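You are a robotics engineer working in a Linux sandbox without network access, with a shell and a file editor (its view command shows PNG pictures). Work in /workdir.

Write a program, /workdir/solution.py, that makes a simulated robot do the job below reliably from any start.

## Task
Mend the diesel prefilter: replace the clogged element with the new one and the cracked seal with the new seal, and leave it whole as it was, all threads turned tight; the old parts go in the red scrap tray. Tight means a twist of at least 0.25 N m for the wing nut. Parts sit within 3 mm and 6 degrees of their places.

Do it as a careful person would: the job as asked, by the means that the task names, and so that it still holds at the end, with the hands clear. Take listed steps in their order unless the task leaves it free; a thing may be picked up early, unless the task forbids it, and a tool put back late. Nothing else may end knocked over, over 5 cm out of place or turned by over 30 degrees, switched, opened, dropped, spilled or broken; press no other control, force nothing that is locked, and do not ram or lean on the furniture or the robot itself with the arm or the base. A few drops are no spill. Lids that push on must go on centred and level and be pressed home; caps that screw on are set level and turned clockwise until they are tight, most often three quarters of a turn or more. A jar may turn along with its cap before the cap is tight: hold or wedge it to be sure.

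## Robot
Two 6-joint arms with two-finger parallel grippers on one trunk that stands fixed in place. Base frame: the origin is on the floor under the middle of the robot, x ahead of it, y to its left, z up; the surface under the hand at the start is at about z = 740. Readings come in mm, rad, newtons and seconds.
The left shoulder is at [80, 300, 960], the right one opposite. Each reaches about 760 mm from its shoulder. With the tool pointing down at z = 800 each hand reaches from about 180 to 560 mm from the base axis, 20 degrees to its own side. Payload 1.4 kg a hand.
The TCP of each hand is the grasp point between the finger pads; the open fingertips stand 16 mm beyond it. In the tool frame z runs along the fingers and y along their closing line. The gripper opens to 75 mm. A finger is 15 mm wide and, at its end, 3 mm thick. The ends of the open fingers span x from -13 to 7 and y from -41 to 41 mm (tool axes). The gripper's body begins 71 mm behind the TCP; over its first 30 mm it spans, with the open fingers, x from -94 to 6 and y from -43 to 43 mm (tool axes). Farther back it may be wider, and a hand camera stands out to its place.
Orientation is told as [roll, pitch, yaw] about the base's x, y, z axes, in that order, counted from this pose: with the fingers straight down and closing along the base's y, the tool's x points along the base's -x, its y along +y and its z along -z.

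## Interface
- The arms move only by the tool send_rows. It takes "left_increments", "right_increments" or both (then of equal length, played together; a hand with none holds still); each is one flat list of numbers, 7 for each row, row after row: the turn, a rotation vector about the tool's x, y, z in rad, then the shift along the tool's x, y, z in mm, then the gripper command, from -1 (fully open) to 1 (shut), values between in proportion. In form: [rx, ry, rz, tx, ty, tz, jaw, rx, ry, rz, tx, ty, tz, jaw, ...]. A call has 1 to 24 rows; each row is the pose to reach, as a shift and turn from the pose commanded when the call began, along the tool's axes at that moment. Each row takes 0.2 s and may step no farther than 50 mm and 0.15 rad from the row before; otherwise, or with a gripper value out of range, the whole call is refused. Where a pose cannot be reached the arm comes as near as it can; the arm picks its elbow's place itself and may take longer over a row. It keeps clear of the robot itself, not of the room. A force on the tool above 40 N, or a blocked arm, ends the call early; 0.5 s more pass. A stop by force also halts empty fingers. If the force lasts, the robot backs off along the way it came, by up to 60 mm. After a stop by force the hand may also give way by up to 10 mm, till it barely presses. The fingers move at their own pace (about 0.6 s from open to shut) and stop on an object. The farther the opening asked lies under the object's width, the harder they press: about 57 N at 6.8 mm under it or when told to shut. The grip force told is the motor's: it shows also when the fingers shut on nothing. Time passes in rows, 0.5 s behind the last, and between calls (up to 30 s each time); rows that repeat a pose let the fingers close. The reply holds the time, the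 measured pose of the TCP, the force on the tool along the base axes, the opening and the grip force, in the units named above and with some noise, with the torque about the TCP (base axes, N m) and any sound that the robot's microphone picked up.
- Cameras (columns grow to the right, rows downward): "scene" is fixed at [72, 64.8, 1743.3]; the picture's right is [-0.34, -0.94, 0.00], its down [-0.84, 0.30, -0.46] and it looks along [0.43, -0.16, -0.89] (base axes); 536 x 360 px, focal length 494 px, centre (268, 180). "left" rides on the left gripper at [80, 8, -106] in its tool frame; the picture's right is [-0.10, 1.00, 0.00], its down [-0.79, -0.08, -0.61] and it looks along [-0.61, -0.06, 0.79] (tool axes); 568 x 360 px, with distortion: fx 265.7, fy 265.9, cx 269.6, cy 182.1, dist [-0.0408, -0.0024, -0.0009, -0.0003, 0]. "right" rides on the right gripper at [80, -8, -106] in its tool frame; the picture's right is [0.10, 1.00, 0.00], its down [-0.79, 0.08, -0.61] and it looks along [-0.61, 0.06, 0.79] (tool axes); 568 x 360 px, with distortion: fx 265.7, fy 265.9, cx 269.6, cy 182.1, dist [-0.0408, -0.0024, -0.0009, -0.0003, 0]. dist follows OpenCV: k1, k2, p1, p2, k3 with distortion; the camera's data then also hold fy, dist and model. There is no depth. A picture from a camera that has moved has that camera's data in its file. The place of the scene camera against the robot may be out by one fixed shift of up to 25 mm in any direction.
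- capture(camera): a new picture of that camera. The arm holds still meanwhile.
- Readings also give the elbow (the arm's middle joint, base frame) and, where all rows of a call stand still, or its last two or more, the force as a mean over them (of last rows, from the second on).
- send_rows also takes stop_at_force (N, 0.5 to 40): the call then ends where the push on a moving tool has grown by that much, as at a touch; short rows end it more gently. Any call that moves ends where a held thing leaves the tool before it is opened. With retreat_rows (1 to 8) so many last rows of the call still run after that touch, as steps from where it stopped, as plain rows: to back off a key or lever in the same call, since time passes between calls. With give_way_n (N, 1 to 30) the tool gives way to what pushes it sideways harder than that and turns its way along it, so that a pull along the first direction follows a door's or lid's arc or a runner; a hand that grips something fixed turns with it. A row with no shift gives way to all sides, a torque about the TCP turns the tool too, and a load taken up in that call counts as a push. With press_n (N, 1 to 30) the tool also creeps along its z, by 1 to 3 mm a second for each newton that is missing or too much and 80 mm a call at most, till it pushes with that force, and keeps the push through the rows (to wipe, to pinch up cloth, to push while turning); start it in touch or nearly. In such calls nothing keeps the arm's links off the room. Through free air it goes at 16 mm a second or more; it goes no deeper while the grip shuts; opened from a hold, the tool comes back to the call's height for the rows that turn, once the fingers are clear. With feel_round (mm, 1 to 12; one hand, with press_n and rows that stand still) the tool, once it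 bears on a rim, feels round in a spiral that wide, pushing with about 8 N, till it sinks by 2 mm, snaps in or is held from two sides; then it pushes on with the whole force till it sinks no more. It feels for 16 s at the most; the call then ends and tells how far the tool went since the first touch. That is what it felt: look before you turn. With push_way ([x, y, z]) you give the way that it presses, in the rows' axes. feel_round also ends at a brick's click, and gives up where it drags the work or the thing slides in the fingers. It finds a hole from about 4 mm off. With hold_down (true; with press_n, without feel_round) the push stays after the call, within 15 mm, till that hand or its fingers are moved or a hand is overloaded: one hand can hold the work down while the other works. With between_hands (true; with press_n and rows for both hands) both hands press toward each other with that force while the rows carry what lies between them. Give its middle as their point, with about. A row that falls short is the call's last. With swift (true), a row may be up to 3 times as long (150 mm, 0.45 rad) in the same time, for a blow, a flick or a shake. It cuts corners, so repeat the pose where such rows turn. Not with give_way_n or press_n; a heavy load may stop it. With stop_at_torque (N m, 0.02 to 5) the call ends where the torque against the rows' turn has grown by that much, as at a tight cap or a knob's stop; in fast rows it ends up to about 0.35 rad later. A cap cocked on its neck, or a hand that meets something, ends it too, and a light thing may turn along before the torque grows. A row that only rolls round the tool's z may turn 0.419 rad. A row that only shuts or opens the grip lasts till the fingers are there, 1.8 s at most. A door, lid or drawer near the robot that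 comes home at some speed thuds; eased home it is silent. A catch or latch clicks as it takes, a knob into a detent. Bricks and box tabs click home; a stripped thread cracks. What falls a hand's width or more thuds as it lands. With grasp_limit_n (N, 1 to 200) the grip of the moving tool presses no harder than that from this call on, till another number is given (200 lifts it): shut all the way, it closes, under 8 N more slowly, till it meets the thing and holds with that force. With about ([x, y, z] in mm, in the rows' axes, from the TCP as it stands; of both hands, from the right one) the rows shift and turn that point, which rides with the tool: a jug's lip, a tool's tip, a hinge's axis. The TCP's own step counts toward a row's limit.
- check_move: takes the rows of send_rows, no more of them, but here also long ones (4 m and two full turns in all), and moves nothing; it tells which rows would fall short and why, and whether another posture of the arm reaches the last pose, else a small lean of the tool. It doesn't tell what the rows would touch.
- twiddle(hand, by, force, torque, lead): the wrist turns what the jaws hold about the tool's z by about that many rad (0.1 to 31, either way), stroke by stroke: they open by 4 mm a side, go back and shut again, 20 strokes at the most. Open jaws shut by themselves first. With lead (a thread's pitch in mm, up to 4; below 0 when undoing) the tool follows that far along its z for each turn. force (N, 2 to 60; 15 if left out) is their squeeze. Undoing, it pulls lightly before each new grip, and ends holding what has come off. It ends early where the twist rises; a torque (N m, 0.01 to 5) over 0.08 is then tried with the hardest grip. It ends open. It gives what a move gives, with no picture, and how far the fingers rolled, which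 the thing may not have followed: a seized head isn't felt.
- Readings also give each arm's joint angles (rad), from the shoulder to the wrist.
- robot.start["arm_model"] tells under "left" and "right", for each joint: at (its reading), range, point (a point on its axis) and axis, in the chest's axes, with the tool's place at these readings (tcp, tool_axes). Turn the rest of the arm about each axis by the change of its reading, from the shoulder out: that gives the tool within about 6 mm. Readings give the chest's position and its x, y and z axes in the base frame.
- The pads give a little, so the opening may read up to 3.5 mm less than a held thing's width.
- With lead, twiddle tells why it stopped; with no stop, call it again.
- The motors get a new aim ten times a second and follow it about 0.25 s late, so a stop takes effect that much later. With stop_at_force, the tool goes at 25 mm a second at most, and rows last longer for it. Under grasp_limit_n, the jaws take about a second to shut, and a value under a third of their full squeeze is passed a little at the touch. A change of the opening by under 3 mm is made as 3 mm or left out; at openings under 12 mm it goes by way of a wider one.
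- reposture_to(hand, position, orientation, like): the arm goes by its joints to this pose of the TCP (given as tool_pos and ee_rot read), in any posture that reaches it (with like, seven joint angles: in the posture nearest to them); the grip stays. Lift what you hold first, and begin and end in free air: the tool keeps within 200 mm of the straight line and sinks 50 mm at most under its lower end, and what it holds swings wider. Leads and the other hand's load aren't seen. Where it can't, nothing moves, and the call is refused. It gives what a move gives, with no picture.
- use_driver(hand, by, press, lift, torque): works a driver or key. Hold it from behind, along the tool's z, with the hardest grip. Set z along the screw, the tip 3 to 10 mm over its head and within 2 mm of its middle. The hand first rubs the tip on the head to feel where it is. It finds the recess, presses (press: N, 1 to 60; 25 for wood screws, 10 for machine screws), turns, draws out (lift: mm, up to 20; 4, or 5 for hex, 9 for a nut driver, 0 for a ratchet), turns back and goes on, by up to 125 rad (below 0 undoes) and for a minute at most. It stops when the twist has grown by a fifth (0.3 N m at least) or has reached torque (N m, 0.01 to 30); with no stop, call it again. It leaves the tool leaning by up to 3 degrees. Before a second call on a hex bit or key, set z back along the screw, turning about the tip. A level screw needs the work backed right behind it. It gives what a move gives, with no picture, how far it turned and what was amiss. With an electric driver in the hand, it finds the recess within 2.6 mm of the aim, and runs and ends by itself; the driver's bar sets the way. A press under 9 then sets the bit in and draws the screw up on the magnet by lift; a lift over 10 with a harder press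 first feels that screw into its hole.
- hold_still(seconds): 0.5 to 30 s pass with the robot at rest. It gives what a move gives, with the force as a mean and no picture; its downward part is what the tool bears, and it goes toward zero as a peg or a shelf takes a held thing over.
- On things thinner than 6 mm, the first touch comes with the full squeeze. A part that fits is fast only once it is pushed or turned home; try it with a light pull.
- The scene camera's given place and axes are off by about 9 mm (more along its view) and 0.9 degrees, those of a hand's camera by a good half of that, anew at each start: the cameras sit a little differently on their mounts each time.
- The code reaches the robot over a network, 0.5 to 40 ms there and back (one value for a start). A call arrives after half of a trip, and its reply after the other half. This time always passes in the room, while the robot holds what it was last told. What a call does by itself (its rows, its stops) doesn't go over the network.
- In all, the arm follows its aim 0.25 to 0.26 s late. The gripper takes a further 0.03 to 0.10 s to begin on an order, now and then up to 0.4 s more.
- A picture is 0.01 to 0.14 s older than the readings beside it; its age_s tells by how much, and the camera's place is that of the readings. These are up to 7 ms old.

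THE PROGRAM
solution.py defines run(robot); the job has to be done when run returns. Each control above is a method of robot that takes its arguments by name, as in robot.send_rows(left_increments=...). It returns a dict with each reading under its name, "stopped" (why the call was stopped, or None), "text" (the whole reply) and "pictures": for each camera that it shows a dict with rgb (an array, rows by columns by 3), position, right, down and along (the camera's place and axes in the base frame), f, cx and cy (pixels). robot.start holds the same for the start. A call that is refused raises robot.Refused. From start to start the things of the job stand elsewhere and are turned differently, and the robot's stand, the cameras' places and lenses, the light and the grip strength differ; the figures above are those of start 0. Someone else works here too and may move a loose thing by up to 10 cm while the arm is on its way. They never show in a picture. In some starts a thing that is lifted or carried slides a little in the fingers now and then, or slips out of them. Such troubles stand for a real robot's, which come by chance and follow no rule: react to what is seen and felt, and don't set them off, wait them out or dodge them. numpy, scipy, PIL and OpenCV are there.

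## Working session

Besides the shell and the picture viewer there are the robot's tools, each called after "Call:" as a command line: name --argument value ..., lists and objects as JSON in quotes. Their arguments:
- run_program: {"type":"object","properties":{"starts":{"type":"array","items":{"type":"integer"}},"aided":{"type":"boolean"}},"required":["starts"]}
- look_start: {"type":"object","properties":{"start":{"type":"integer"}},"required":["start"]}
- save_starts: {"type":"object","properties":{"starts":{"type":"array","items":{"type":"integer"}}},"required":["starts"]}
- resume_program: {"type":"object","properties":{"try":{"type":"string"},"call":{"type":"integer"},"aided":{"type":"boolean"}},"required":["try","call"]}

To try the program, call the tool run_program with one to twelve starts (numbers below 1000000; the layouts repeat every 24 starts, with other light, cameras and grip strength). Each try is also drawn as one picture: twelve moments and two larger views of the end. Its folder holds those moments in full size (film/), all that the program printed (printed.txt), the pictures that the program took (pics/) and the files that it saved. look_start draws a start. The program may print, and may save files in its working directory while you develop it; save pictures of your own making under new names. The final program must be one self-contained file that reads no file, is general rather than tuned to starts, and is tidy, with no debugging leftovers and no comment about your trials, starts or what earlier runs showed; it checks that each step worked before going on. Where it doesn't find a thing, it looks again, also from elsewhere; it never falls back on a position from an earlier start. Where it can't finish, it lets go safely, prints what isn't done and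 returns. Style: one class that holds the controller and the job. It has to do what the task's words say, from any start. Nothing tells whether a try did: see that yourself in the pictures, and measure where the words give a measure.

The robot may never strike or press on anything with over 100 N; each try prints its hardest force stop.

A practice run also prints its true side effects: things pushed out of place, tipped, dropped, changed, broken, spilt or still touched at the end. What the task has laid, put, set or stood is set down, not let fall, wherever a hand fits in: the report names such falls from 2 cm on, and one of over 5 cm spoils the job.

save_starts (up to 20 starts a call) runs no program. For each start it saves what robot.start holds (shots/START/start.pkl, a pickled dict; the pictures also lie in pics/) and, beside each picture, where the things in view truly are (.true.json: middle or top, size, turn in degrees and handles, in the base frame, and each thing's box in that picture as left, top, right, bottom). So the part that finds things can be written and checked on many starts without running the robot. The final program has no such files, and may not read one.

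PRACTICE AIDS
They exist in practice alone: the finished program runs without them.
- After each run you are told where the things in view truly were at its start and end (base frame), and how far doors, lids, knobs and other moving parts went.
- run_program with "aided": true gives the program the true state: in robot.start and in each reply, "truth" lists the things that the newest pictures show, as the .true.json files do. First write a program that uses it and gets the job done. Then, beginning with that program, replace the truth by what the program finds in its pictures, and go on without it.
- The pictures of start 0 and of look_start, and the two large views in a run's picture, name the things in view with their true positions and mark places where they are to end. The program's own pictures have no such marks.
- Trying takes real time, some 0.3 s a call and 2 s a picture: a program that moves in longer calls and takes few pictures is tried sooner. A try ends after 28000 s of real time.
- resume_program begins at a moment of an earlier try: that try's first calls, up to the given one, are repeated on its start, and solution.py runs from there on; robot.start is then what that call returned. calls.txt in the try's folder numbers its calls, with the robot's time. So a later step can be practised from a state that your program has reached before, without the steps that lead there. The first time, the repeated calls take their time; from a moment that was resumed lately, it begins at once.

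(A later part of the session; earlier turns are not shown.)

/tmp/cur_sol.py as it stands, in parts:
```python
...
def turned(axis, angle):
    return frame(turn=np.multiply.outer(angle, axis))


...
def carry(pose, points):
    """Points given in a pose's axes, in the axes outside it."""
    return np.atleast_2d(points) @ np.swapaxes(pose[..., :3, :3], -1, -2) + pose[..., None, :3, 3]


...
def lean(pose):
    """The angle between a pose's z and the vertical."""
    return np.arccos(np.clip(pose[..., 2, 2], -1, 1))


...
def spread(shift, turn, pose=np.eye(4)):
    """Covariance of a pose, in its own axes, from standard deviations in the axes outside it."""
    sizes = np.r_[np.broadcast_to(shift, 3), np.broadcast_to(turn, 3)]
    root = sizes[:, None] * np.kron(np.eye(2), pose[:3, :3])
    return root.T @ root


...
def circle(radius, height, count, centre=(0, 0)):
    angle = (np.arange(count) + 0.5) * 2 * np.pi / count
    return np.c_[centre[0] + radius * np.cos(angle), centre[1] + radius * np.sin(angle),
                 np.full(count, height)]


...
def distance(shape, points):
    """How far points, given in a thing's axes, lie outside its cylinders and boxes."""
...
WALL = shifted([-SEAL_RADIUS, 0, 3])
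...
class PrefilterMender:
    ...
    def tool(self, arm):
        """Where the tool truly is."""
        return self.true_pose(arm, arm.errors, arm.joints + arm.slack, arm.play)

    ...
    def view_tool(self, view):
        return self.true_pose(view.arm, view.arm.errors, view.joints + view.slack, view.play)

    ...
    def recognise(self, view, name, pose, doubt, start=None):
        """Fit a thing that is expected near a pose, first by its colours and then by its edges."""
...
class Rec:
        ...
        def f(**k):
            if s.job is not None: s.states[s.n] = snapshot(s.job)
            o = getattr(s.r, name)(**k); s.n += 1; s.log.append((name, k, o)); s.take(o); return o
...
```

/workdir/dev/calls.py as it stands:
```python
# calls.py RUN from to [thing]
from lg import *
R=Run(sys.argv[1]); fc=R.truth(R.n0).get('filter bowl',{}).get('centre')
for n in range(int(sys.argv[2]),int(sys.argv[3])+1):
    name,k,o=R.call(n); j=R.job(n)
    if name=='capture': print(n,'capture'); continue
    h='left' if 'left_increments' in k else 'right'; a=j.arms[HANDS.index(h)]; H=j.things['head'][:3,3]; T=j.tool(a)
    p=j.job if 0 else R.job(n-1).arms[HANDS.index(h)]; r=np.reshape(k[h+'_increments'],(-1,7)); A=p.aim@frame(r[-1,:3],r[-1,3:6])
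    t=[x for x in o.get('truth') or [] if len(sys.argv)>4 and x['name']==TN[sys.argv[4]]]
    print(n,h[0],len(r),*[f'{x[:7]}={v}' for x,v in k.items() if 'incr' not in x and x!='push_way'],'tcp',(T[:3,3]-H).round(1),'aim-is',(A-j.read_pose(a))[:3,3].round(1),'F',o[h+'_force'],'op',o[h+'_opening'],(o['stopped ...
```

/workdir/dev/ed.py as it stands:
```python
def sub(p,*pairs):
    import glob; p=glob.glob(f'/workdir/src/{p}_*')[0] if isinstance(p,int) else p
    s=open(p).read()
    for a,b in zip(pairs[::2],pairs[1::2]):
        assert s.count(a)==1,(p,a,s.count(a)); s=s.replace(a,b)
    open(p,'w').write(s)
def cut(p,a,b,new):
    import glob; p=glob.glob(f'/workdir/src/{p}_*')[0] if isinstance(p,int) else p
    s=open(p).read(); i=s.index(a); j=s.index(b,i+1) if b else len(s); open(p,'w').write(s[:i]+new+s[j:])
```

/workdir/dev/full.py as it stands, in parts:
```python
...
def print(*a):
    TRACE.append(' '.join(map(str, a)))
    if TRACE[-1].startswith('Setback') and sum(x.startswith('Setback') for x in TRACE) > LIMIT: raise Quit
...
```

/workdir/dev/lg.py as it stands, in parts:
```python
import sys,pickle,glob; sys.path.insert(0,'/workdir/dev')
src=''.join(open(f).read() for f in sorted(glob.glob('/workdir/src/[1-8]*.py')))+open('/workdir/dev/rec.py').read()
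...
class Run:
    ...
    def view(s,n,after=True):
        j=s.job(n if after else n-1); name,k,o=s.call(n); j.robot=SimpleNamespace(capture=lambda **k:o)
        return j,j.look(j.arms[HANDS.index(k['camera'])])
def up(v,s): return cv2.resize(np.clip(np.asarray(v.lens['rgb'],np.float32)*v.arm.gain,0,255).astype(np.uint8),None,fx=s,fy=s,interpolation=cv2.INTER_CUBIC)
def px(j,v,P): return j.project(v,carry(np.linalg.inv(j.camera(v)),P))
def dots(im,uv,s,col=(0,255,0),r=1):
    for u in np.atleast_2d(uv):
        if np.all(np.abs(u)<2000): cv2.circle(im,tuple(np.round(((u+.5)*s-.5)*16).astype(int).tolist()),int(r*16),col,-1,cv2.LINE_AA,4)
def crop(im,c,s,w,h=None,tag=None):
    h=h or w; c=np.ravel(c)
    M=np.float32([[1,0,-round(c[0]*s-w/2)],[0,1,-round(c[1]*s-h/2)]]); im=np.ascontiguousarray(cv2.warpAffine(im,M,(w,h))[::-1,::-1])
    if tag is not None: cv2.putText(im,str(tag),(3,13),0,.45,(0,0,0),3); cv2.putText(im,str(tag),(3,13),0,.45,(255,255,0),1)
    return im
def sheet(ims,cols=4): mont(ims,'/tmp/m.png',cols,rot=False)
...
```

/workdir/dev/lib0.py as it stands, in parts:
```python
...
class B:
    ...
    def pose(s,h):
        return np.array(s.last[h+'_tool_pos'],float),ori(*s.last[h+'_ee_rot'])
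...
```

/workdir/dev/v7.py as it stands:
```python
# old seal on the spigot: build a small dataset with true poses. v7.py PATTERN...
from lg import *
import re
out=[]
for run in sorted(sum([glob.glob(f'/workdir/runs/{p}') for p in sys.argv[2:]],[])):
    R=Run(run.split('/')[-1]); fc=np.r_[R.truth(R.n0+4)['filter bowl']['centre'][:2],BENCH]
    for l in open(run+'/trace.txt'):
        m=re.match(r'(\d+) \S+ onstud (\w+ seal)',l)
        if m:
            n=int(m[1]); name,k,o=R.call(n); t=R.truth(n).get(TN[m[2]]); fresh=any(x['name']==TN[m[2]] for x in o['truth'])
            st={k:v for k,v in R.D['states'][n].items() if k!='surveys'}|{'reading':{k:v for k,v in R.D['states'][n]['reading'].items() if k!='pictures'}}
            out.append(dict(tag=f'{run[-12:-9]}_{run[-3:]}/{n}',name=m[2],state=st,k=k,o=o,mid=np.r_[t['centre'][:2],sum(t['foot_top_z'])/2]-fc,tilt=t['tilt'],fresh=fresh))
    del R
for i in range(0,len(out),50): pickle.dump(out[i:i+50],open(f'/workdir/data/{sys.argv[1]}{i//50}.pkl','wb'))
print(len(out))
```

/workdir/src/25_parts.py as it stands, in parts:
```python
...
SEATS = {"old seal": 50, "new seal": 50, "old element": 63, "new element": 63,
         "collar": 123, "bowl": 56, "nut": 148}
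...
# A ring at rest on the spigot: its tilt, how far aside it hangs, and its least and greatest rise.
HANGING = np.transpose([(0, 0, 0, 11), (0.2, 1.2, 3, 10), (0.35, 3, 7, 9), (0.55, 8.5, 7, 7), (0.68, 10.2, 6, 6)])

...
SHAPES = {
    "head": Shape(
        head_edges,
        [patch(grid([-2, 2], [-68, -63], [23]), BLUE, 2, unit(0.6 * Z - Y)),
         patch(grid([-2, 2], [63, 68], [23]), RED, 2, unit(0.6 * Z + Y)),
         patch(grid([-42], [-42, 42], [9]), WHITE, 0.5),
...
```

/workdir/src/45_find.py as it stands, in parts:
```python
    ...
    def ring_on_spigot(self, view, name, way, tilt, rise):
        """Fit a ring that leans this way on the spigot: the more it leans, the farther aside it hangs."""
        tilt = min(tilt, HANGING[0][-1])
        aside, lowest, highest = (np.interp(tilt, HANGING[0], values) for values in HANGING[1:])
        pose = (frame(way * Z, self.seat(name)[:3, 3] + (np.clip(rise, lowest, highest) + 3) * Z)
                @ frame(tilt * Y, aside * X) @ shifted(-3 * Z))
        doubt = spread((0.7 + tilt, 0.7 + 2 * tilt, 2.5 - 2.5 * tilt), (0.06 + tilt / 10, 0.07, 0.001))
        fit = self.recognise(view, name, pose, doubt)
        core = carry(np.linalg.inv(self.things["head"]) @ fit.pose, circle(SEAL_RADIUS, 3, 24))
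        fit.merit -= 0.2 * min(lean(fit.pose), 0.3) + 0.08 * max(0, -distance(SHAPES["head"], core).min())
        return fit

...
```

```bash
cd /workdir && python - <<'EOF'
import sys; sys.path.insert(0,'/workdir/dev')
from ed import *
sub(45,'''        fit.merit -= 0.2 * min(lean(fit.pose), 0.3) + 0.08 * max(0, -distance(SHAPES["head"], core).min())
''','''        sunk = max(0, -distance(SHAPES["head"], core).min(), SEATS[name] + 2.5 - core[:, 2].min())
        fit.merit -= 0.2 * min(lean(fit.pose), 0.3) + 0.08 * sunk
''')
sub(25,'(0.2, 1.2, 3, 10)','(0.2, 1.2, 6, 10)')
EOF
cd dev; ./par 'python v8.py 0 2 show' 'python v8.py 1 2' | grep -v "askew none"
```

```text
079_192/211 seated WRONG [0.5 0.7 3. ] 10/0 [0.41 0.76 19]
079_192/218 seated none [ 0.4 -0.7  2.5] 9/0 [0.25 0.77 10]
079_192/286 askew WRONG [-9.3 -6.  -1.3] 4/33 [0.10 0.60 32]
079_216/202 seated WRONG [1.  0.3 3.4] 12/0 [0.38 0.83 19]
079_216/271 askew WRONG [9.8 1.2 2. ] 6/39 [0.06 0.58 28]
079_241/237 seated WRONG [ 0.  -0.6  2.9] 9/0 [0.37 0.67 24]
079_241/297 askew WRONG [-4.6  9.5  0.1] 3/39 [0.12 0.63 31]
079_241/368 askew WRONG [8.6 4.2 0.6] 5/39 [0.05 0.57 24]
079_242/193 seated WRONG [0.5 0.8 2.8] 11/0 [0.40 0.81 21]
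079_242/199 seated WRONG [0.5 0.1 2.5] 9/0 [0.40 0.74 25]
079_242/271 askew WRONG [-5.3 -6.9  0.3] 12/38 [0.15 0.59 30]
079_242/301 loose WRONG [0.6 1.9 2.1] 11/22 [0.70 0.71 45]
079_243/209 seated WRONG [ 0.5 -0.2  3.1] 8/0 [0.35 0.82 31]
079_244/201 seated WRONG [-0.1  0.8  3.4] 10/0 [0.44 0.78 21]
079_244/267 askew WRONG [-3.4 -9.9 -1.3] 6/40 [0.15 0.57 28]
079_244/274 askew WRONG [-3.5 -8.5 -3.2] 9/40 [0.06 0.56 22]
079_245/217 seated WRONG [ 0.5 -0.5  2.7] 9/0 [0.30 0.76 28]
079_245/284 askew WRONG [-9.8  1.3  0.9] 0/39 [0.37 0.60 33]
079_246/267 askew WRONG [ 9.3 -3.9  0.7] 11/37 [0.40 0.62 23]
079_246/338 askew WRONG [ 9.9 -2.8 -0.6] 14/39 [0.75 0.71 20]
079_247/217 seated WRONG [0.2 0.6 3.4] 8/0 [0.44 0.79 22]
079_247/224 seated WRONG [ 0.2 -0.4  2.9] 9/0 [0.39 0.77 30]
079_247/230 seated none [-0.2  0.1  0.9] 1/0 [0.28 0.62 10]
079_247/284 askew WRONG [-4.8 -8.3 -0.3] 3/39 [0.07 0.55 31]
079_247/332 askew WRONG [-5.6 -8.1  0.6] 2/39 [0.22 0.56 33]
079_247/423 askew WRONG [-6.7  7.8 -0.5] 4/37 [0.11 0.56 24]
079_248/224 seated WRONG [-0.1 -0.6  3.6] 8/0 [0.34 0.72 21]
079_248/289 askew WRONG [  2.2 -10.    2. ] 2/39 [0.10 0.56 34]
079_248/296 askew WRONG [ 2.1 -9.9  0.8] 2/39 [0.18 0.57 35]
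079_248/367 askew WRONG [-9.7 -3.3  1.2] 10/33 [0.19 0.57 36]
{'seated': {'WRONG': 11, 'none': 2, 'good': 17}, 'loose': {'good': 61, 'WRONG': 1}, 'askew': {'none': 38, 'WRONG': 16}, 'empty': {'none': 20}} 182 s
empty max [ 0.01  0.52 29.  ]
079_216/268 askew WRONG [9.9 1.5 1.4] 5/39 [0.55 0.58 21]
079_241/227 seated WRONG [0.4 0.5 3.1] 8/0 [0.37 0.84 32]
079_241/233 seated WRONG [ 0.7 -0.1  3.3] 10/0 [0.34 0.79 23]
079_241/307 askew WRONG [-5.   9.3  2.8] 3/39 [0.19 0.56 35]
079_241/365 askew WRONG [9.  4.5 1. ] 5/39 [0.59 0.58 28]
079_241/371 askew WRONG [9.2 3.5 2.1] 5/39 [0.17 0.60 38]
079_241/378 askew WRONG [8.8 3.7 2.4] 3/39 [0.49 0.64 37]
079_242/261 askew WRONG [-1.1 -4.2  3.6] 25/38 [0.35 0.65 28]
079_242/304 loose WRONG [0.4 1.5 2.6] 12/22 [0.68 0.72 46]
079_243/281 askew WRONG [-8.4 -5.3 -3. ] 8/39 [0.07 0.60 21]
079_244/211 seated WRONG [ 0.8 -0.   2.8] 11/0 [0.29 0.73 19]
079_244/277 askew WRONG [-5.4 -8.8 -0. ] 13/40 [0.58 0.58 31]
079_245/257 loose none [-0.8 -0.1 -1. ] 14/5 [0.43 0.43 23]
079_246/199 seated WRONG [0.  0.9 3.2] 11/0 [0.39 0.85 17]
079_246/263 askew WRONG [ 8.  -4.9  0. ] 7/37 [0.69 0.57 25]
079_246/270 askew WRONG [ 7.5 -5.5 -0.3] 6/37 [0.70 0.60 26]
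079_247/220 seated WRONG [ 0.6 -0.4  3. ] 11/0 [0.39 0.79 19]
079_247/300 askew WRONG [-3.4 -6.8  1.1] 20/39 [0.46 0.59 20]
079_247/444 askew WRONG [-9.   8.9  1.3] 2/30 [0.10 0.58 35]
079_248/208 seated WRONG [0.5 0.5 3.7] 9/0 [0.45 0.78 18]
079_248/286 askew WRONG [ 2.  -9.5 -0.5] 3/39 [0.08 0.59 34]
079_248/299 askew WRONG [  1.  -10.1  -0.4] 6/39 [0.69 0.62 26]
{'seated': {'good': 24, 'WRONG': 6}, 'loose': {'good': 61, 'WRONG': 1, 'none': 1}, 'askew': {'none': 40, 'WRONG': 14}, 'empty': {'none': 19}} 180 s
empty max [ 0.03  0.49 28.  ]
```

```bash
cd /workdir && python - <<'EOF'
import sys; sys.path.insert(0,'/workdir/dev')
from ed import *
sub(45,'''        sunk = max(0, -distance(SHAPES["head"], core).min(), SEATS[name] + 2.5 - core[:, 2].min())
        fit.merit -= 0.2 * min(lean(fit.pose), 0.3) + 0.08 * sunk
''','''        fit.merit -= 0.2 * min(lean(fit.pose), 0.3) + 0.08 * max(0, -distance(SHAPES["head"], core).min())
''')
EOF
rm -f runs/079_*/log.pkl*; dev/mk full.py; df -h /workdir | tail -1
```

```text
/dev/vda        252G  3.4G   78G   5% /
```

Call:
run_program --starts '[241,249,250,251,252,253,254,255,256,257,258,259]' --aided true

```text
start 241: the program ran to its end; ended at 932 s after 537 calls; force stops 0; side effects: none; picture: runs/080_start241/film.png
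truly, at the start (base frame, mm): new seal middle [419.0, -300.0, 755.0], turned -125.0 degrees; new element middle [442.0, -158.0, 770.0], turned 75.0 degrees; filter bowl middle [400.0, -50.0, 842.0], turned -90.0 degrees; wing nut middle [400.0, -50.0, 899.0], turned -90.0 degrees; clogged element middle [400.0, -50.0, 833.0], turned -90.0 degrees; cracked seal middle [400.0, -50.0, 793.0], turned -90.0 degrees; scrap top [400.0, 220.0, 744.0], turned -90.0 degrees; seal rest middle [419.0, -300.0, 746.0], turned -125.0 degrees; red scrap tray middle [400.0, 220.0, 755.0], turned -90.0 degrees; leaflet middle [666.0, -55.0, 873.0], turned -91.0 degrees
truly, at the end (base frame, mm): new seal middle [400.0, -50.0, 793.0], turned -156.0 degrees; new element middle [400.0, -49.0, 833.0], turned -60.0 degrees; element collar middle [400.0, -49.0, 872.0], turned 131.0 degrees; filter bowl middle [400.0, -49.0, 842.0], turned 42.0 degrees; wing nut middle [400.0, -50.0, 900.0], turned -108.0 degrees; clogged element middle [399.0, 266.0, 774.0], turned 162.0 degrees; cracked seal middle [398.0, 190.0, 747.0], turned -17.0 degrees; scrap top [400.0, 220.0, 744.0], turned -90.0 degrees; seal rest middle [418.0, -300.0, 746.0], turned -127.0 degrees; red scrap tray middle [400.0, 220.0, 755.0], turned -90.0 degrees
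t=932 The filter is mended.

start 249: the program ran to its end; ended at 878 s after 504 calls; force stops 0; side effects: none; picture: runs/080_start249/film.png
truly, at the start (base frame, mm): new seal middle [272.0, -164.0, 755.0], turned -69.0 degrees; new element middle [321.0, -71.0, 770.0], turned 42.0 degrees; element collar middle [450.0, -50.0, 872.0], turned -90.0 degrees; filter bowl middle [450.0, -50.0, 842.0], turned -90.0 degrees; wing nut middle [450.0, -50.0, 899.0], turned -90.0 degrees; clogged element middle [450.0, -50.0, 833.0], turned -90.0 degrees; cracked seal middle [450.0, -50.0, 793.0], turned -90.0 degrees; scrap top [450.0, 220.0, 744.0], turned -90.0 degrees; red scrap tray middle [450.0, 220.0, 755.0], turned -90.0 degrees; seal rest middle [272.0, -164.0, 746.0], turned -69.0 degrees; leaflet middle [698.0, 33.0, 873.0], turned -105.0 degrees
truly, at the end (base frame, mm): new seal middle [450.0, -50.0, 793.0], turned -176.0 degrees; new element middle [450.0, -50.0, 833.0], turned 56.0 degrees; element collar middle [450.0, -49.0, 872.0], turned -91.0 degrees; filter bowl middle [450.0, -50.0, 842.0], turned -91.0 degrees; wing nut middle [450.0, -50.0, 900.0], turned -150.0 degrees; clogged element middle [457.0, 265.0, 774.0], turned -2.0 degrees; cracked seal middle [434.0, 173.0, 747.0], turned 105.0 degrees; scrap top [450.0, 220.0, 744.0], turned -90.0 degrees; red scrap tray middle [450.0, 220.0, 755.0], turned -90.0 degrees; seal rest middle [272.0, -165.0, 746.0], turned -69.0 degrees
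t=878 The filter is mended.

start 250: the program ran to its end; ended at 846 s after 486 calls; force stops 0; side effects: none; picture: runs/080_start250/film.png
truly, at the start (base frame, mm): new seal middle [266.0, -325.0, 755.0], turned -100.0 degrees; new element middle [440.0, -109.0, 770.0], turned -172.0 degrees; element collar middle [350.0, -150.0, 872.0], turned -90.0 degrees; filter bowl middle [350.0, -150.0, 842.0], turned -90.0 degrees; wing nut middle [350.0, -150.0, 899.0], turned -90.0 degrees; clogged element middle [350.0, -150.0, 833.0], turned -90.0 degrees; cracked seal middle [350.0, -150.0, 793.0], turned -90.0 degrees; scrap top [350.0, 120.0, 744.0], turned -90.0 degrees; seal rest middle [266.0, -325.0, 746.0], turned -100.0 degrees; red scrap tray middle [350.0, 120.0, 755.0], turned -90.0 degrees; leaflet middle [624.0, -110.0, 873.0], turned -97.0 degrees
truly, at the end (base frame, mm): new seal middle [350.0, -150.0, 793.0], turned 154.0 degrees; new element middle [351.0, -150.0, 833.0], turned -154.0 degrees; element collar middle [350.0, -150.0, 872.0], turned -106.0 degrees; filter bowl middle [351.0, -150.0, 842.0], turned -90.0 degrees; wing nut middle [350.0, -150.0, 900.0], turned -151.0 degrees; clogged element middle [352.0, 74.0, 774.0], turned 90.0 degrees; cracked seal middle [349.0, 167.0, 747.0], turned 100.0 degrees; scrap top [350.0, 120.0, 744.0], turned -90.0 degrees; seal rest middle [266.0, -325.0, 746.0], turned -100.0 degrees; red scrap tray middle [350.0, 120.0, 755.0], turned -90.0 degrees
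t=846 The filter is mended.

start 251: the program ran to its end; ended at 927 s after 516 calls; force stops 0; side effects: none; picture: runs/080_start251/film.png
truly, at the start (base frame, mm): new seal middle [490.0, -374.0, 755.0], turned -72.0 degrees; new element middle [406.0, -264.0, 770.0], turned -155.0 degrees; filter bowl middle [500.0, -150.0, 842.0], turned -90.0 degrees; wing nut middle [500.0, -150.0, 899.0], turned -90.0 degrees; clogged element middle [500.0, -150.0, 833.0], turned -90.0 degrees; cracked seal middle [500.0, -150.0, 793.0], turned -90.0 degrees; scrap top [500.0, 120.0, 744.0], turned -90.0 degrees; seal rest middle [490.0, -374.0, 746.0], turned -72.0 degrees; red scrap tray middle [500.0, 120.0, 755.0], turned -90.0 degrees; leaflet middle [708.0, -65.0, 873.0], turned -99.0 degrees
truly, at the end (base frame, mm): new seal middle [500.0, -150.0, 793.0], turned -104.0 degrees; new element middle [500.0, -150.0, 833.0], turned 57.0 degrees; element collar middle [501.0, -150.0, 872.0], turned -123.0 degrees; filter bowl middle [500.0, -150.0, 842.0], turned -85.0 degrees; wing nut middle [500.0, -150.0, 900.0], turned 61.0 degrees; clogged element middle [488.0, 72.0, 774.0], turned -64.0 degrees; cracked seal middle [494.0, 156.0, 747.0], turned 169.0 degrees; scrap top [500.0, 120.0, 744.0], turned -90.0 degrees; seal rest middle [490.0, -374.0, 746.0], turned -72.0 degrees
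t=927 The filter is mended.

start 252: the program ran to its end; ended at 879 s after 481 calls; force stops 0; side effects: none; picture: runs/080_start252/film.png
truly, at the start (base frame, mm): new seal middle [456.0, -384.0, 755.0], turned -124.0 degrees; new element middle [504.0, -156.0, 770.0], turned -99.0 degrees; element collar middle [400.0, -150.0, 872.0], turned -90.0 degrees; filter bowl middle [400.0, -150.0, 842.0], turned -90.0 degrees; wing nut middle [400.0, -150.0, 899.0], turned -90.0 degrees; clogged element middle [400.0, -150.0, 833.0], turned -90.0 degrees; cracked seal middle [400.0, -150.0, 793.0], turned -90.0 degrees; scrap top [400.0, 120.0, 744.0], turned -90.0 degrees; seal rest middle [456.0, -384.0, 746.0], turned -124.0 degrees; red scrap tray middle [400.0, 120.0, 755.0], turned -90.0 degrees; leaflet middle [683.0, -221.0, 873.0], turned -90.0 degrees
truly, at the end (base frame, mm): new seal middle [400.0, -150.0, 793.0], turned -76.0 degrees; new element middle [400.0, -151.0, 833.0], turned 111.0 degrees; element collar middle [401.0, -150.0, 872.0], turned -91.0 degrees; filter bowl middle [400.0, -149.0, 842.0], turned -92.0 degrees; wing nut middle [400.0, -150.0, 900.0], turned 58.0 degrees; clogged element middle [431.0, 59.0, 774.0], turned 74.0 degrees; cracked seal middle [418.0, 166.0, 747.0], turned -77.0 degrees; scrap top [400.0, 120.0, 744.0], turned -90.0 degrees; seal rest middle [456.0, -384.0, 746.0], turned -123.0 degrees; red scrap tray middle [400.0, 120.0, 755.0], turned -90.0 degrees
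t=879 The filter is mended.

start 253: the program ran to its end; ended at 871 s after 511 calls; force stops 0; side effects: none; picture: runs/080_start253/film.png
truly, at the start (base frame, mm): new seal middle [286.0, -172.0, 755.0], turned -57.0 degrees; new element middle [225.0, -47.0, 770.0], turned -166.0 degrees; filter bowl middle [400.0, 50.0, 842.0], turned -90.0 degrees; wing nut middle [400.0, 50.0, 899.0], turned -90.0 degrees; clogged element middle [400.0, 50.0, 833.0], turned -90.0 degrees; cracked seal middle [400.0, 50.0, 793.0], turned -90.0 degrees; scrap top [400.0, 320.0, 744.0], turned -90.0 degrees; red scrap tray middle [400.0, 320.0, 755.0], turned -90.0 degrees; seal rest middle [286.0, -172.0, 746.0], turned -57.0 degrees; leaflet middle [597.0, 75.0, 873.0], turned -84.0 degrees
truly, at the end (base frame, mm): new seal middle [400.0, 50.0, 793.0], turned -26.0 degrees; new element middle [400.0, 50.0, 833.0], turned -107.0 degrees; filter bowl middle [400.0, 50.0, 842.0], turned -95.0 degrees; wing nut middle [400.0, 50.0, 900.0], turned -108.0 degrees; clogged element middle [401.0, 270.0, 774.0], turned -79.0 degrees; cracked seal middle [400.0, 365.0, 747.0], turned 38.0 degrees; scrap top [400.0, 320.0, 744.0], turned -90.0 degrees; red scrap tray middle [400.0, 320.0, 755.0], turned -90.0 degrees; seal rest middle [285.0, -172.0, 746.0], turned -56.0 degrees
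t=871 The filter is mended.

start 254: the program ran to its end; ended at 921 s after 520 calls; force stops 0; side effects: none; picture: runs/080_start254/film.png
truly, at the start (base frame, mm): new seal middle [273.0, -70.0, 755.0], turned -122.0 degrees; new element middle [521.0, 61.0, 770.0], turned -180.0 degrees; element collar middle [450.0, 50.0, 872.0], turned -90.0 degrees; filter bowl middle [450.0, 50.0, 842.0], turned -90.0 degrees; wing nut middle [450.0, 50.0, 899.0], turned -90.0 degrees; clogged element middle [450.0, 50.0, 833.0], turned -90.0 degrees; cracked seal middle [450.0, 50.0, 793.0], turned -90.0 degrees; scrap top [450.0, 320.0, 744.0], turned -90.0 degrees; red scrap tray middle [450.0, 320.0, 755.0], turned -90.0 degrees; seal rest middle [273.0, -70.0, 746.0], turned -122.0 degrees; leaflet middle [720.0, 34.0, 873.0], turned -109.0 degrees
truly, at the end (base frame, mm): new seal middle [450.0, 50.0, 793.0], turned 118.0 degrees; new element middle [450.0, 49.0, 833.0], turned -44.0 degrees; element collar middle [449.0, 50.0, 872.0], turned -89.0 degrees; filter bowl middle [451.0, 49.0, 842.0], turned -89.0 degrees; wing nut middle [450.0, 50.0, 900.0], turned 5.0 degrees; clogged element middle [453.0, 366.0, 774.0], turned 165.0 degrees; cracked seal middle [450.0, 299.0, 747.0], turned -55.0 degrees; scrap top [450.0, 320.0, 744.0], turned -90.0 degrees; red scrap tray middle [450.0, 320.0, 755.0], turned -90.0 degrees; seal rest middle [273.0, -70.0, 746.0], turned -122.0 degrees
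t=921 The filter is mended.

start 255: the program ran to its end; ended at 939 s after 558 calls; force stops 0; side effects: none; picture: runs/080_start255/film.png
truly, at the start (base frame, mm): new seal middle [350.0, -163.0, 755.0], turned -80.0 degrees; new element middle [306.0, -49.0, 770.0], turned -173.0 degrees; filter bowl middle [400.0, 50.0, 842.0], turned -90.0 degrees; wing nut middle [400.0, 50.0, 899.0], turned -90.0 degrees; clogged element middle [400.0, 50.0, 833.0], turned -90.0 degrees; cracked seal middle [400.0, 50.0, 793.0], turned -90.0 degrees; scrap top [400.0, 320.0, 744.0], turned -90.0 degrees; red scrap tray middle [400.0, 320.0, 755.0], turned -90.0 degrees; seal rest middle [350.0, -163.0, 746.0], turned -80.0 degrees; leaflet middle [673.0, 10.0, 873.0], turned -86.0 degrees
truly, at the end (base frame, mm): new seal middle [400.0, 50.0, 793.0], turned -67.0 degrees; new element middle [400.0, 50.0, 833.0], turned 25.0 degrees; filter bowl middle [401.0, 51.0, 842.0], turned 133.0 degrees; wing nut middle [400.0, 50.0, 900.0], turned 144.0 degrees; clogged element middle [409.0, 275.0, 774.0], turned -73.0 degrees; cracked seal middle [403.0, 345.0, 747.0], turned -173.0 degrees; scrap top [400.0, 320.0, 744.0], turned -90.0 degrees; red scrap tray middle [400.0, 320.0, 755.0], turned -90.0 degrees; seal rest middle [350.0, -163.0, 746.0], turned -80.0 degrees
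t=939 The filter is mended.

start 256: the program ran to its end; ended at 879 s after 489 calls; force stops 0; side effects: none; picture: runs/080_start256/film.png
truly, at the start (base frame, mm): new seal middle [362.0, -267.0, 755.0], turned -73.0 degrees; new element middle [391.0, -376.0, 770.0], turned 51.0 degrees; element collar middle [400.0, -100.0, 872.0], turned -90.0 degrees; filter bowl middle [400.0, -100.0, 842.0], turned -90.0 degrees; wing nut middle [400.0, -100.0, 899.0], turned -90.0 degrees; clogged element middle [400.0, -100.0, 833.0], turned -90.0 degrees; cracked seal middle [400.0, -100.0, 793.0], turned -90.0 degrees; scrap top [400.0, 170.0, 744.0], turned -90.0 degrees; seal rest middle [362.0, -267.0, 746.0], turned -73.0 degrees; red scrap tray middle [400.0, 170.0, 755.0], turned -90.0 degrees; leaflet middle [626.0, 26.0, 873.0], turned -86.0 degrees
truly, at the end (base frame, mm): new seal middle [401.0, -100.0, 793.0], turned -69.0 degrees; new element middle [400.0, -100.0, 833.0], turned -99.0 degrees; element collar middle [400.0, -100.0, 872.0], turned -106.0 degrees; filter bowl middle [400.0, -100.0, 842.0], turned 104.0 degrees; wing nut middle [400.0, -100.0, 900.0], turned -153.0 degrees; clogged element middle [402.0, 122.0, 774.0], turned 149.0 degrees; cracked seal middle [400.0, 192.0, 747.0], turned -61.0 degrees; scrap top [400.0, 170.0, 744.0], turned -90.0 degrees; seal rest middle [363.0, -265.0, 746.0], turned -73.0 degrees; red scrap tray middle [400.0, 170.0, 755.0], turned -90.0 degrees
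t=879 The filter is mended.

start 257: the program ran to its end; ended at 878 s after 500 calls; force stops 0; side effects: none; picture: runs/080_start257/film.png
truly, at the start (base frame, mm): new seal middle [458.0, -102.0, 755.0], turned -60.0 degrees; new element middle [476.0, -238.0, 770.0], turned 29.0 degrees; element collar middle [450.0, 50.0, 872.0], turned -90.0 degrees; filter bowl middle [450.0, 50.0, 842.0], turned -90.0 degrees; wing nut middle [450.0, 50.0, 899.0], turned -90.0 degrees; clogged element middle [450.0, 50.0, 833.0], turned -90.0 degrees; cracked seal middle [450.0, 50.0, 793.0], turned -90.0 degrees; scrap top [450.0, 320.0, 744.0], turned -90.0 degrees; red scrap tray middle [450.0, 320.0, 755.0], turned -90.0 degrees; seal rest middle [458.0, -102.0, 746.0], turned -60.0 degrees; leaflet middle [672.0, 172.0, 873.0], turned -94.0 degrees
truly, at the end (base frame, mm): new seal middle [451.0, 50.0, 793.0], turned -21.0 degrees; new element middle [450.0, 50.0, 833.0], turned 33.0 degrees; filter bowl middle [450.0, 49.0, 842.0], turned 138.0 degrees; wing nut middle [450.0, 50.0, 900.0], turned 5.0 degrees; clogged element middle [452.0, 366.0, 774.0], turned 170.0 degrees; cracked seal middle [452.0, 299.0, 747.0], turned -83.0 degrees; scrap top [450.0, 320.0, 744.0], turned -90.0 degrees; red scrap tray middle [450.0, 320.0, 755.0], turned -90.0 degrees; seal rest middle [458.0, -103.0, 746.0], turned -60.0 degrees
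t=878 The filter is mended.

start 258: the program ran to its end; ended at 902 s after 494 calls; force stops 0; side effects: none; picture: runs/080_start258/film.png
truly, at the start (base frame, mm): new seal middle [325.0, -272.0, 755.0], turned -82.0 degrees; new element middle [485.0, -180.0, 770.0], turned -84.0 degrees; element collar middle [400.0, -100.0, 872.0], turned -90.0 degrees; filter bowl middle [400.0, -100.0, 842.0], turned -90.0 degrees; wing nut middle [400.0, -100.0, 899.0], turned -90.0 degrees; clogged element middle [400.0, -100.0, 833.0], turned -90.0 degrees; cracked seal middle [400.0, -100.0, 793.0], turned -90.0 degrees; scrap top [400.0, 170.0, 744.0], turned -90.0 degrees; seal rest middle [325.0, -272.0, 746.0], turned -82.0 degrees; red scrap tray middle [400.0, 170.0, 755.0], turned -90.0 degrees; leaflet middle [688.0, 8.0, 873.0], turned -93.0 degrees
truly, at the end (base frame, mm): new seal middle [401.0, -100.0, 793.0], turned 116.0 degrees; new element middle [400.0, -99.0, 833.0], turned -84.0 degrees; element collar middle [400.0, -100.0, 872.0], turned -75.0 degrees; filter bowl middle [400.0, -101.0, 842.0], turned -91.0 degrees; wing nut middle [400.0, -100.0, 900.0], turned -152.0 degrees; clogged element middle [402.0, 124.0, 774.0], turned 150.0 degrees; cracked seal middle [420.0, 194.0, 747.0], turned -76.0 degrees; scrap top [400.0, 170.0, 744.0], turned -90.0 degrees; seal rest middle [324.0, -272.0, 746.0], turned -82.0 degrees; red scrap tray middle [400.0, 170.0, 755.0], turned -90.0 degrees
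t=902 The filter is mended.

start 259: the program ran to its end; ended at 906 s after 523 calls; force stops 0; side effects: none; picture: runs/080_start259/film.png
truly, at the start (base frame, mm): new seal middle [260.0, -319.0, 755.0], turned -128.0 degrees; new element middle [434.0, -241.0, 770.0], turned -156.0 degrees; filter bowl middle [350.0, -100.0, 842.0], turned -90.0 degrees; wing nut middle [350.0, -100.0, 899.0], turned -90.0 degrees; clogged element middle [350.0, -100.0, 833.0], turned -90.0 degrees; cracked seal middle [350.0, -100.0, 793.0], turned -90.0 degrees; scrap top [350.0, 170.0, 744.0], turned -90.0 degrees; red scrap tray middle [350.0, 170.0, 755.0], turned -90.0 degrees; seal rest middle [260.0, -319.0, 746.0], turned -128.0 degrees; leaflet middle [625.0, -68.0, 873.0], turned -76.0 degrees
truly, at the end (base frame, mm): new seal middle [350.0, -100.0, 793.0], turned 84.0 degrees; new element middle [350.0, -100.0, 833.0], turned 24.0 degrees; element collar middle [350.0, -99.0, 872.0], turned -104.0 degrees; filter bowl middle [351.0, -100.0, 842.0], turned -88.0 degrees; wing nut middle [350.0, -100.0, 900.0], turned -117.0 degrees; clogged element middle [348.0, 122.0, 774.0], turned -59.0 degrees; cracked seal middle [346.0, 209.0, 747.0], turned -31.0 degrees; scrap top [351.0, 171.0, 744.0], turned -90.0 degrees; seal rest middle [260.0, -319.0, 746.0], turned -128.0 degrees; red scrap tray middle [351.0, 171.0, 755.0], turned -90.0 degrees
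t=906 Setback: something is in the hand's way | Setback: something is in the hand's way | Setback: something is in the hand's way | Setback: something is in the hand's way | Setback: something is in the hand's way | The filter is mended.
```

```bash
cd /workdir && cp -r src src_080; grep -n -B4 -A3 "in the hand's way" runs/080_start259/trace.txt | cut -c1-150; cat dev/tb; dev/tb 080 0 150 12 | grep -v "in the hand" | head -40; grep -c "onstud new seal" runs/080*/trace.txt | tr '\n' ' '; grep -h "onstud new seal" runs/080*/trace.txt | grep "tilt 0" | awk '{print $7,$8,$9,$(NF-8),$(NF-7),$(NF-6),$(NF-5),$(NF-4),$(NF-3),$(NF-2)}'
```

```text
50-225 t381 onstud old seal True [0.91 0.71 49] at [ 1.4  0.4 65. ] lean 3 err [0.4 0.4 1.5] tilt 2
51-225 t381 PICK old seal right grip 1 cost 8.9
52-234 t397 picked 8.0
53-237 t402 load old seal [-0.19 0.04 2] change 0.0 0 open 5.5 at [ 16.8 290.3  53.8] lean 9 err [ 3.8 19.3 20.3] tilt 77
54:Setback: something is in the hand's way
55-242 t407 load old seal [-0.16 0.08 4] change 0.0 0 open 5.6 at [ 14.7 293.2  53.5] lean 8 err [ 3.7 19.2 20.5] tilt 77
56:Setback: something is in the hand's way
57-247 t411 load old seal [-0.17 0.05 3] change 0.0 0 open 5.6 at [ 17.3 290.9  53.3] lean 9 err [ 4.3 18.9 20.3] tilt 77
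58:Setback: something is in the hand's way
59-252 t417 load old seal [-0.20 0.06 3] change 0.0 0 open 5.6 at [ -1.9 291.2  52.9] lean 8 err [ 0.1 19.2 19.4] tilt 76
60:Setback: something is in the hand's way
61-257 t423 load old seal [-0.18 0.02 1] change 0.0 0 open 5.6 at [ -4.2 292.6  54.7] lean 17 err [ 3.8 21.6 15.7] tilt 85
62:Setback: something is in the hand's way
63-262 t428 load old seal [0.21 0.70 21] change 28.8 68 open 5.5 at [-24.9 273.1  43.8] lean 85 err [-0.9  0.1 -1.7] tilt 85
64-265 t434 load old seal [0.20 0.66 19] change 2.7 2 open 5.5 at [ -3.9 315.7  73.4] lean 46 err [-2.9 -1.3  1.4] tilt 45
65-267 t436 let go old seal off [ 0.9  1.7 21.2] F [-0.3 -1.3  2.4]
#!/bin/bash
# troubles of runs matching $1
for d in /workdir/runs/$1*; do echo "## ${d##*/}"; grep -v 'torque grew' $d/trace.txt | grep -E -B${2:-0} '^Setback|!!|FAILED|Error' | grep -v -E '^--|^Setback: a move' | cut -c1-${3:-210} | head -${4:-8}; done
## 080_start241
214 t363 settle FAILED [-1.45 -0.96  0.94]
235 t402 settle FAILED [-0.18 -2.01  2.19]
282 t464 settle FAILED [0.59 1.09 1.79]
398 t642 settle FAILED [ 0.64 -0.49  0.52]
## 080_start249
232 t386 settle FAILED [-1.68  0.43  1.77]
282 t469 settle FAILED [-1.01  0.13 -0.6 ]
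## 080_start250
365 t589 settle FAILED [ 0.8   0.14 -0.71]
465 t814 settle FAILED [1.01 0.52 0.14]
## 080_start251
495 t894 settle FAILED [-1.81 -0.26  0.77]
## 080_start252
205 t359 settle FAILED [1.22 0.46 0.55]
225 t392 settle FAILED [-0.22 -1.37  2.09]
## 080_start253
63 t83 settle FAILED [-0.77  0.26 -2.55]
275 t442 settle FAILED [ 0.95 -0.65  1.06]
280 t445 settle FAILED [-0.45 -0.85 -0.43]
295 t466 settle FAILED [ 0.96 -0.56 -0.89]
396 t618 settle FAILED [-1.06  0.18 -1.73]
## 080_start254
289 t481 settle FAILED [-0.31 -0.65 -0.03]
370 t620 settle FAILED [ 0.34 -0.45  0.37]
## 080_start255
138 t248 settle FAILED [-3.99  0.93  9.54]
225 t366 settle FAILED [ 0.15  0.62 -3.64]
238 t384 settle FAILED [ 1.46 -0.99  2.2 ]
319 t505 settle FAILED [-0.55  0.66  0.55]
324 t508 settle FAILED [ 0.42 -0.55  1.56]
384 t603 settle FAILED [0.54 0.67 1.61]
## 080_start256
375 t625 settle FAILED [ 0.21 -0.35  2.74]
383 t631 settle FAILED [ 0.73 -0.22  2.56]
## 080_start257
268 t443 settle FAILED [-1.24 -0.16  0.11]
273 t447 settle FAILED [1.04 0.52 0.81]
414 t659 settle FAILED [ 1.76 -0.09  0.91]
## 080_start258
runs/080_start241/trace.txt:3 runs/080_start249/trace.txt:3 runs/080_start250/trace.txt:3 runs/080_start251/trace.txt:3 runs/080_start252/trace.txt:3 runs/080_start253/trace.txt:3 runs/080_start254/trace.txt:3 runs/080_start255/trace.txt:3 runs/080_start256/trace.txt:3 runs/080_start257/trace.txt:3 runs/080_start258/trace.txt:3 runs/080_start259/trace.txt:3 [0.60 1.00 35] 54.4] lean 2 err [-0. -0.2 1.4]
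[0.58 1.00 35] 54.9] lean 2 err [-0.1 -0.2 1.9]
[0.59 1.00 33] 54.6] lean 2 err [0.7 0.1 1.6]
[0.56 1.00 44] 54.8] lean 0 err [0. 0.2 1.8]
[0.60 0.97 32] 54.5] lean 1 err [-0.1 0.2 1.5]
[0.57 1.00 41] 54.8] lean 0 err [-0.1 0.2 1.8]
[0.60 1.00 33] 54.3] lean 1 err [-0.2 0.1 1.3]
[0.59 1.00 34] 54.8] lean 1 err [-0.1 -0. 1.3]
[0.60 1.00 33] 54.5] lean 1 err [-0.3 0.1 1.5]
[0.62 1.00 36] lean 2 err [ 0. -0.4 2.2]
[0.55 1.00 32] 54.1] lean 2 err [-0. 0.2 1.1]
[0.57 1.00 31] 53.9] lean 2 err [0.1 0.2 0.9]
[0.58 1.00 34] 54.3] lean 2 err [0.2 0.4 1.3]
[0.55 1.00 32] 54.2] lean 1 err [-0.2 0.1 1.2]
[0.90 0.97 73] 64.2] lean 1 err [0.5 0.2 1.2]
[0.56 1.00 34] 54.6] lean 3 err [-0.1 0.1 1.6]
[0.55 1.00 33] 54.6] lean 2 err [0.1 0.1 1.6]
[0.55 1.00 34] 54.8] lean 2 err [0.3 0.5 1.8]
[0.56 1.00 34] lean 2 err [-0.5 -0.4 2. ]
[0.58 1.00 32] lean 2 err [ 0.4 -0.3 1.4]
[0.58 1.00 31] 54.4] lean 3 err [-0.4 0.5 1.4]
[0.56 1.00 33] 54.4] lean 2 err [-0. -0.3 1.4]
[0.57 1.00 39] 55.1] lean 2 err [-0.9 -0.1 2.1]
[0.85 1.00 43] 53.8] lean 3 err [-0.1 0.1 0.8]
```

```bash
cd /workdir/dev && cat > /tmp/a.py <<'EOF'
import sys; sys.path.insert(0,'/workdir/dev')
from lg import *
R=Run('080_start259'); ims=[]
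for n in (237,242,257,262,265):
    j,v=R.view(n,False); arm=v.arm; tool=j.view_tool(v); pose=tool@arm.hold
    im=up(v,3); dots(im,px(j,v,carry(pose,circle(26,3,40))),3,(255,0,0),2)
    doubt=spread((1.5,1.5,1.5),.05); out=[]
    for a in np.arange(-1.65,1.7,.15):
        P=pose@WALL@turned(Y,a)@np.linalg.inv(WALL); f=j.recognise(v,'old seal',P,doubt,P); out.append((f.merit,a,f))
    out.sort(key=lambda x:-x[0]); print(n,[(round(a,2),round(np.degrees(lean(f.pose))),round(m,2),round(f.likeness,2),round(f.share,2),int(f.count),round((np.linalg.inv(tool) @ f.pose @ WALL)[2, 3],1)) for m,a,f in out[:3]])
    dots(im,px(j,v,carry(out[0][2].pose,circle(26,3,40))),3,(0,255,0),2)
    ims.append(crop(im,px(j,v,carry(pose@WALL,[0,0,0])),3,450,tag=n))
sheet(ims,3)
EOF
python /tmp/a.py 2>&1 | sed 's/np.float64//g'; python calls.py 080_start259 230 240 'old seal'; python calls.py 080_start259 265 270 'old seal'
```

```text
237 [((1.2), 78, (0.6), (0.16), (0.71), 22, (12.6)), ((1.05), 73, (0.3), (0.09), (0.45), 14, (13.6)), ((1.35), 86, (0.16), (0.03), (0.32), 8, (13.3))]
242 [((1.2), 77, (0.61), (0.18), (0.72), 21, (12.5)), ((1.35), 85, (0.33), (0.06), (0.52), 14, (13.6)), ((1.05), 72, (0.31), (0.1), (0.45), 14, (13.5))]
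257 [((1.2), 86, (0.66), (0.16), (0.77), 24, (12.5)), ((1.35), 92, (0.38), (0.16), (0.52), 12, (12.8)), ((1.05), 81, (0.17), (0.03), (0.31), 10, (12.9))]
262 [((1.2), 85, (0.62), (0.15), (0.74), 23, (12.0)), ((1.05), 83, (0.34), (0.17), (0.46), 13, (12.5)), ((1.65), 114, (0.06), (-0.14), (0.26), 10, (13.8))]
265 [((-0.0), 46, (0.59), (0.2), (0.69), 20, (11.5)), ((0.15), 53, (0.31), (0.02), (0.52), 11, (12.1)), ((-0.15), 39, (0.15), (0.02), (0.31), 8, (11.1))]
230 r 2 tcp [-30.7  -4.8  76.7] aim-is [ 2.5  0.5 -2.2] F [-2.5, -2.2, 3.2] op 17.4  | [ 1.  0. 64.] t2
231 r 1 tcp [-28.6  -4.3  78.5] aim-is [ 1.4 -0.1  0. ] F [0.6, -0.4, -2.2] op 17.4  | [ 1.  0. 64.] t2
232 r 1 tcp [-27.6  -3.9  77. ] aim-is [ 0.3 -0.6 -2.7] F [-2.1, -0.4, 1.3] op 17.4  | [ 1.  0. 64.] t2
233 r 2 grasp_l=25 tcp [-26.8  -4.4  78.4] aim-is [-0.8  0.2 -4.3] F [-2.2, 0.9, 2.4] op 8.5  | [ 2.  1. 61.] t15
234 r 9 tcp [-25.6  -4.  189.1] aim-is [ 0.  -0.9  3.5] F [-0.2, -0.2, -1.8] op 8.0  | [  2.  -1. 167.] t26
235 r 21 tcp [  4.1 266.7  71. ] aim-is [-0.9 -0.2 -4.2] F [-3.1, -7.3, 1.1] op 5.5  | [ 13. 272.  35.] t77
236 r 1 tcp [  3.6 266.1  70. ] aim-is [-0.1  0.2 -3.1] F [-1.3, -1.9, 0.7] op 5.5  | [ 13. 271.  34.] t77
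237 capture
238 r 3 tcp [  3.6 270.9  66.2] aim-is [ -3.5  -5.2 -36. ] F [-1.3, 4.7, 9.2] op 5.8  | [ 13. 274.  33.] t81
239 r 2 tcp [  3.7 267.8  76.2] aim-is [-0.9  1.7  1. ] F [-2.5, -7.8, -0.7] op 5.6  | [ 13. 272.  40.] t77
240 r 1 tcp [  1.7 268.8  69.3] aim-is [ 2.  -0.4  4.2] F [1.2, 4.5, 1.9] op 5.6  | [ 11. 274.  33.] t77
265 capture
266 r 3 tcp [ -9.5 285.5  57.8] aim-is [ 0.3 -2.5 -5.6] F [-0.5, 4.8, -3.0] op 5.5  | [ -4. 312.  32.] t44
267 r 2 tcp [ -6.2 293.2  50.8] aim-is [-0.2 -0.3 -2.8] F [-0.3, -1.3, 2.4] op 5.5  | [  1. 320.  26.] t44
268 r 1 tcp [ -6.  293.4  51.1] aim-is [-0.6 -0.2 -1.9] F [-0.1, -0.5, -1.0] op 5.5  | [  1. 320.  26.] t43
269 r 2 tcp [ -6.1 293.6  50.8] aim-is [-0.3 -0.5 -1.6] F [0.1, -0.6, -0.7] op 16.5  | [  0. 318.  24.] t38
270 r 2 tcp [-10.1 283.1  62.8] aim-is [ 1. -1.  1.] F [1.1, 4.3, -2.5] op 16.5  | [ -4. 309.   7.] t0
```

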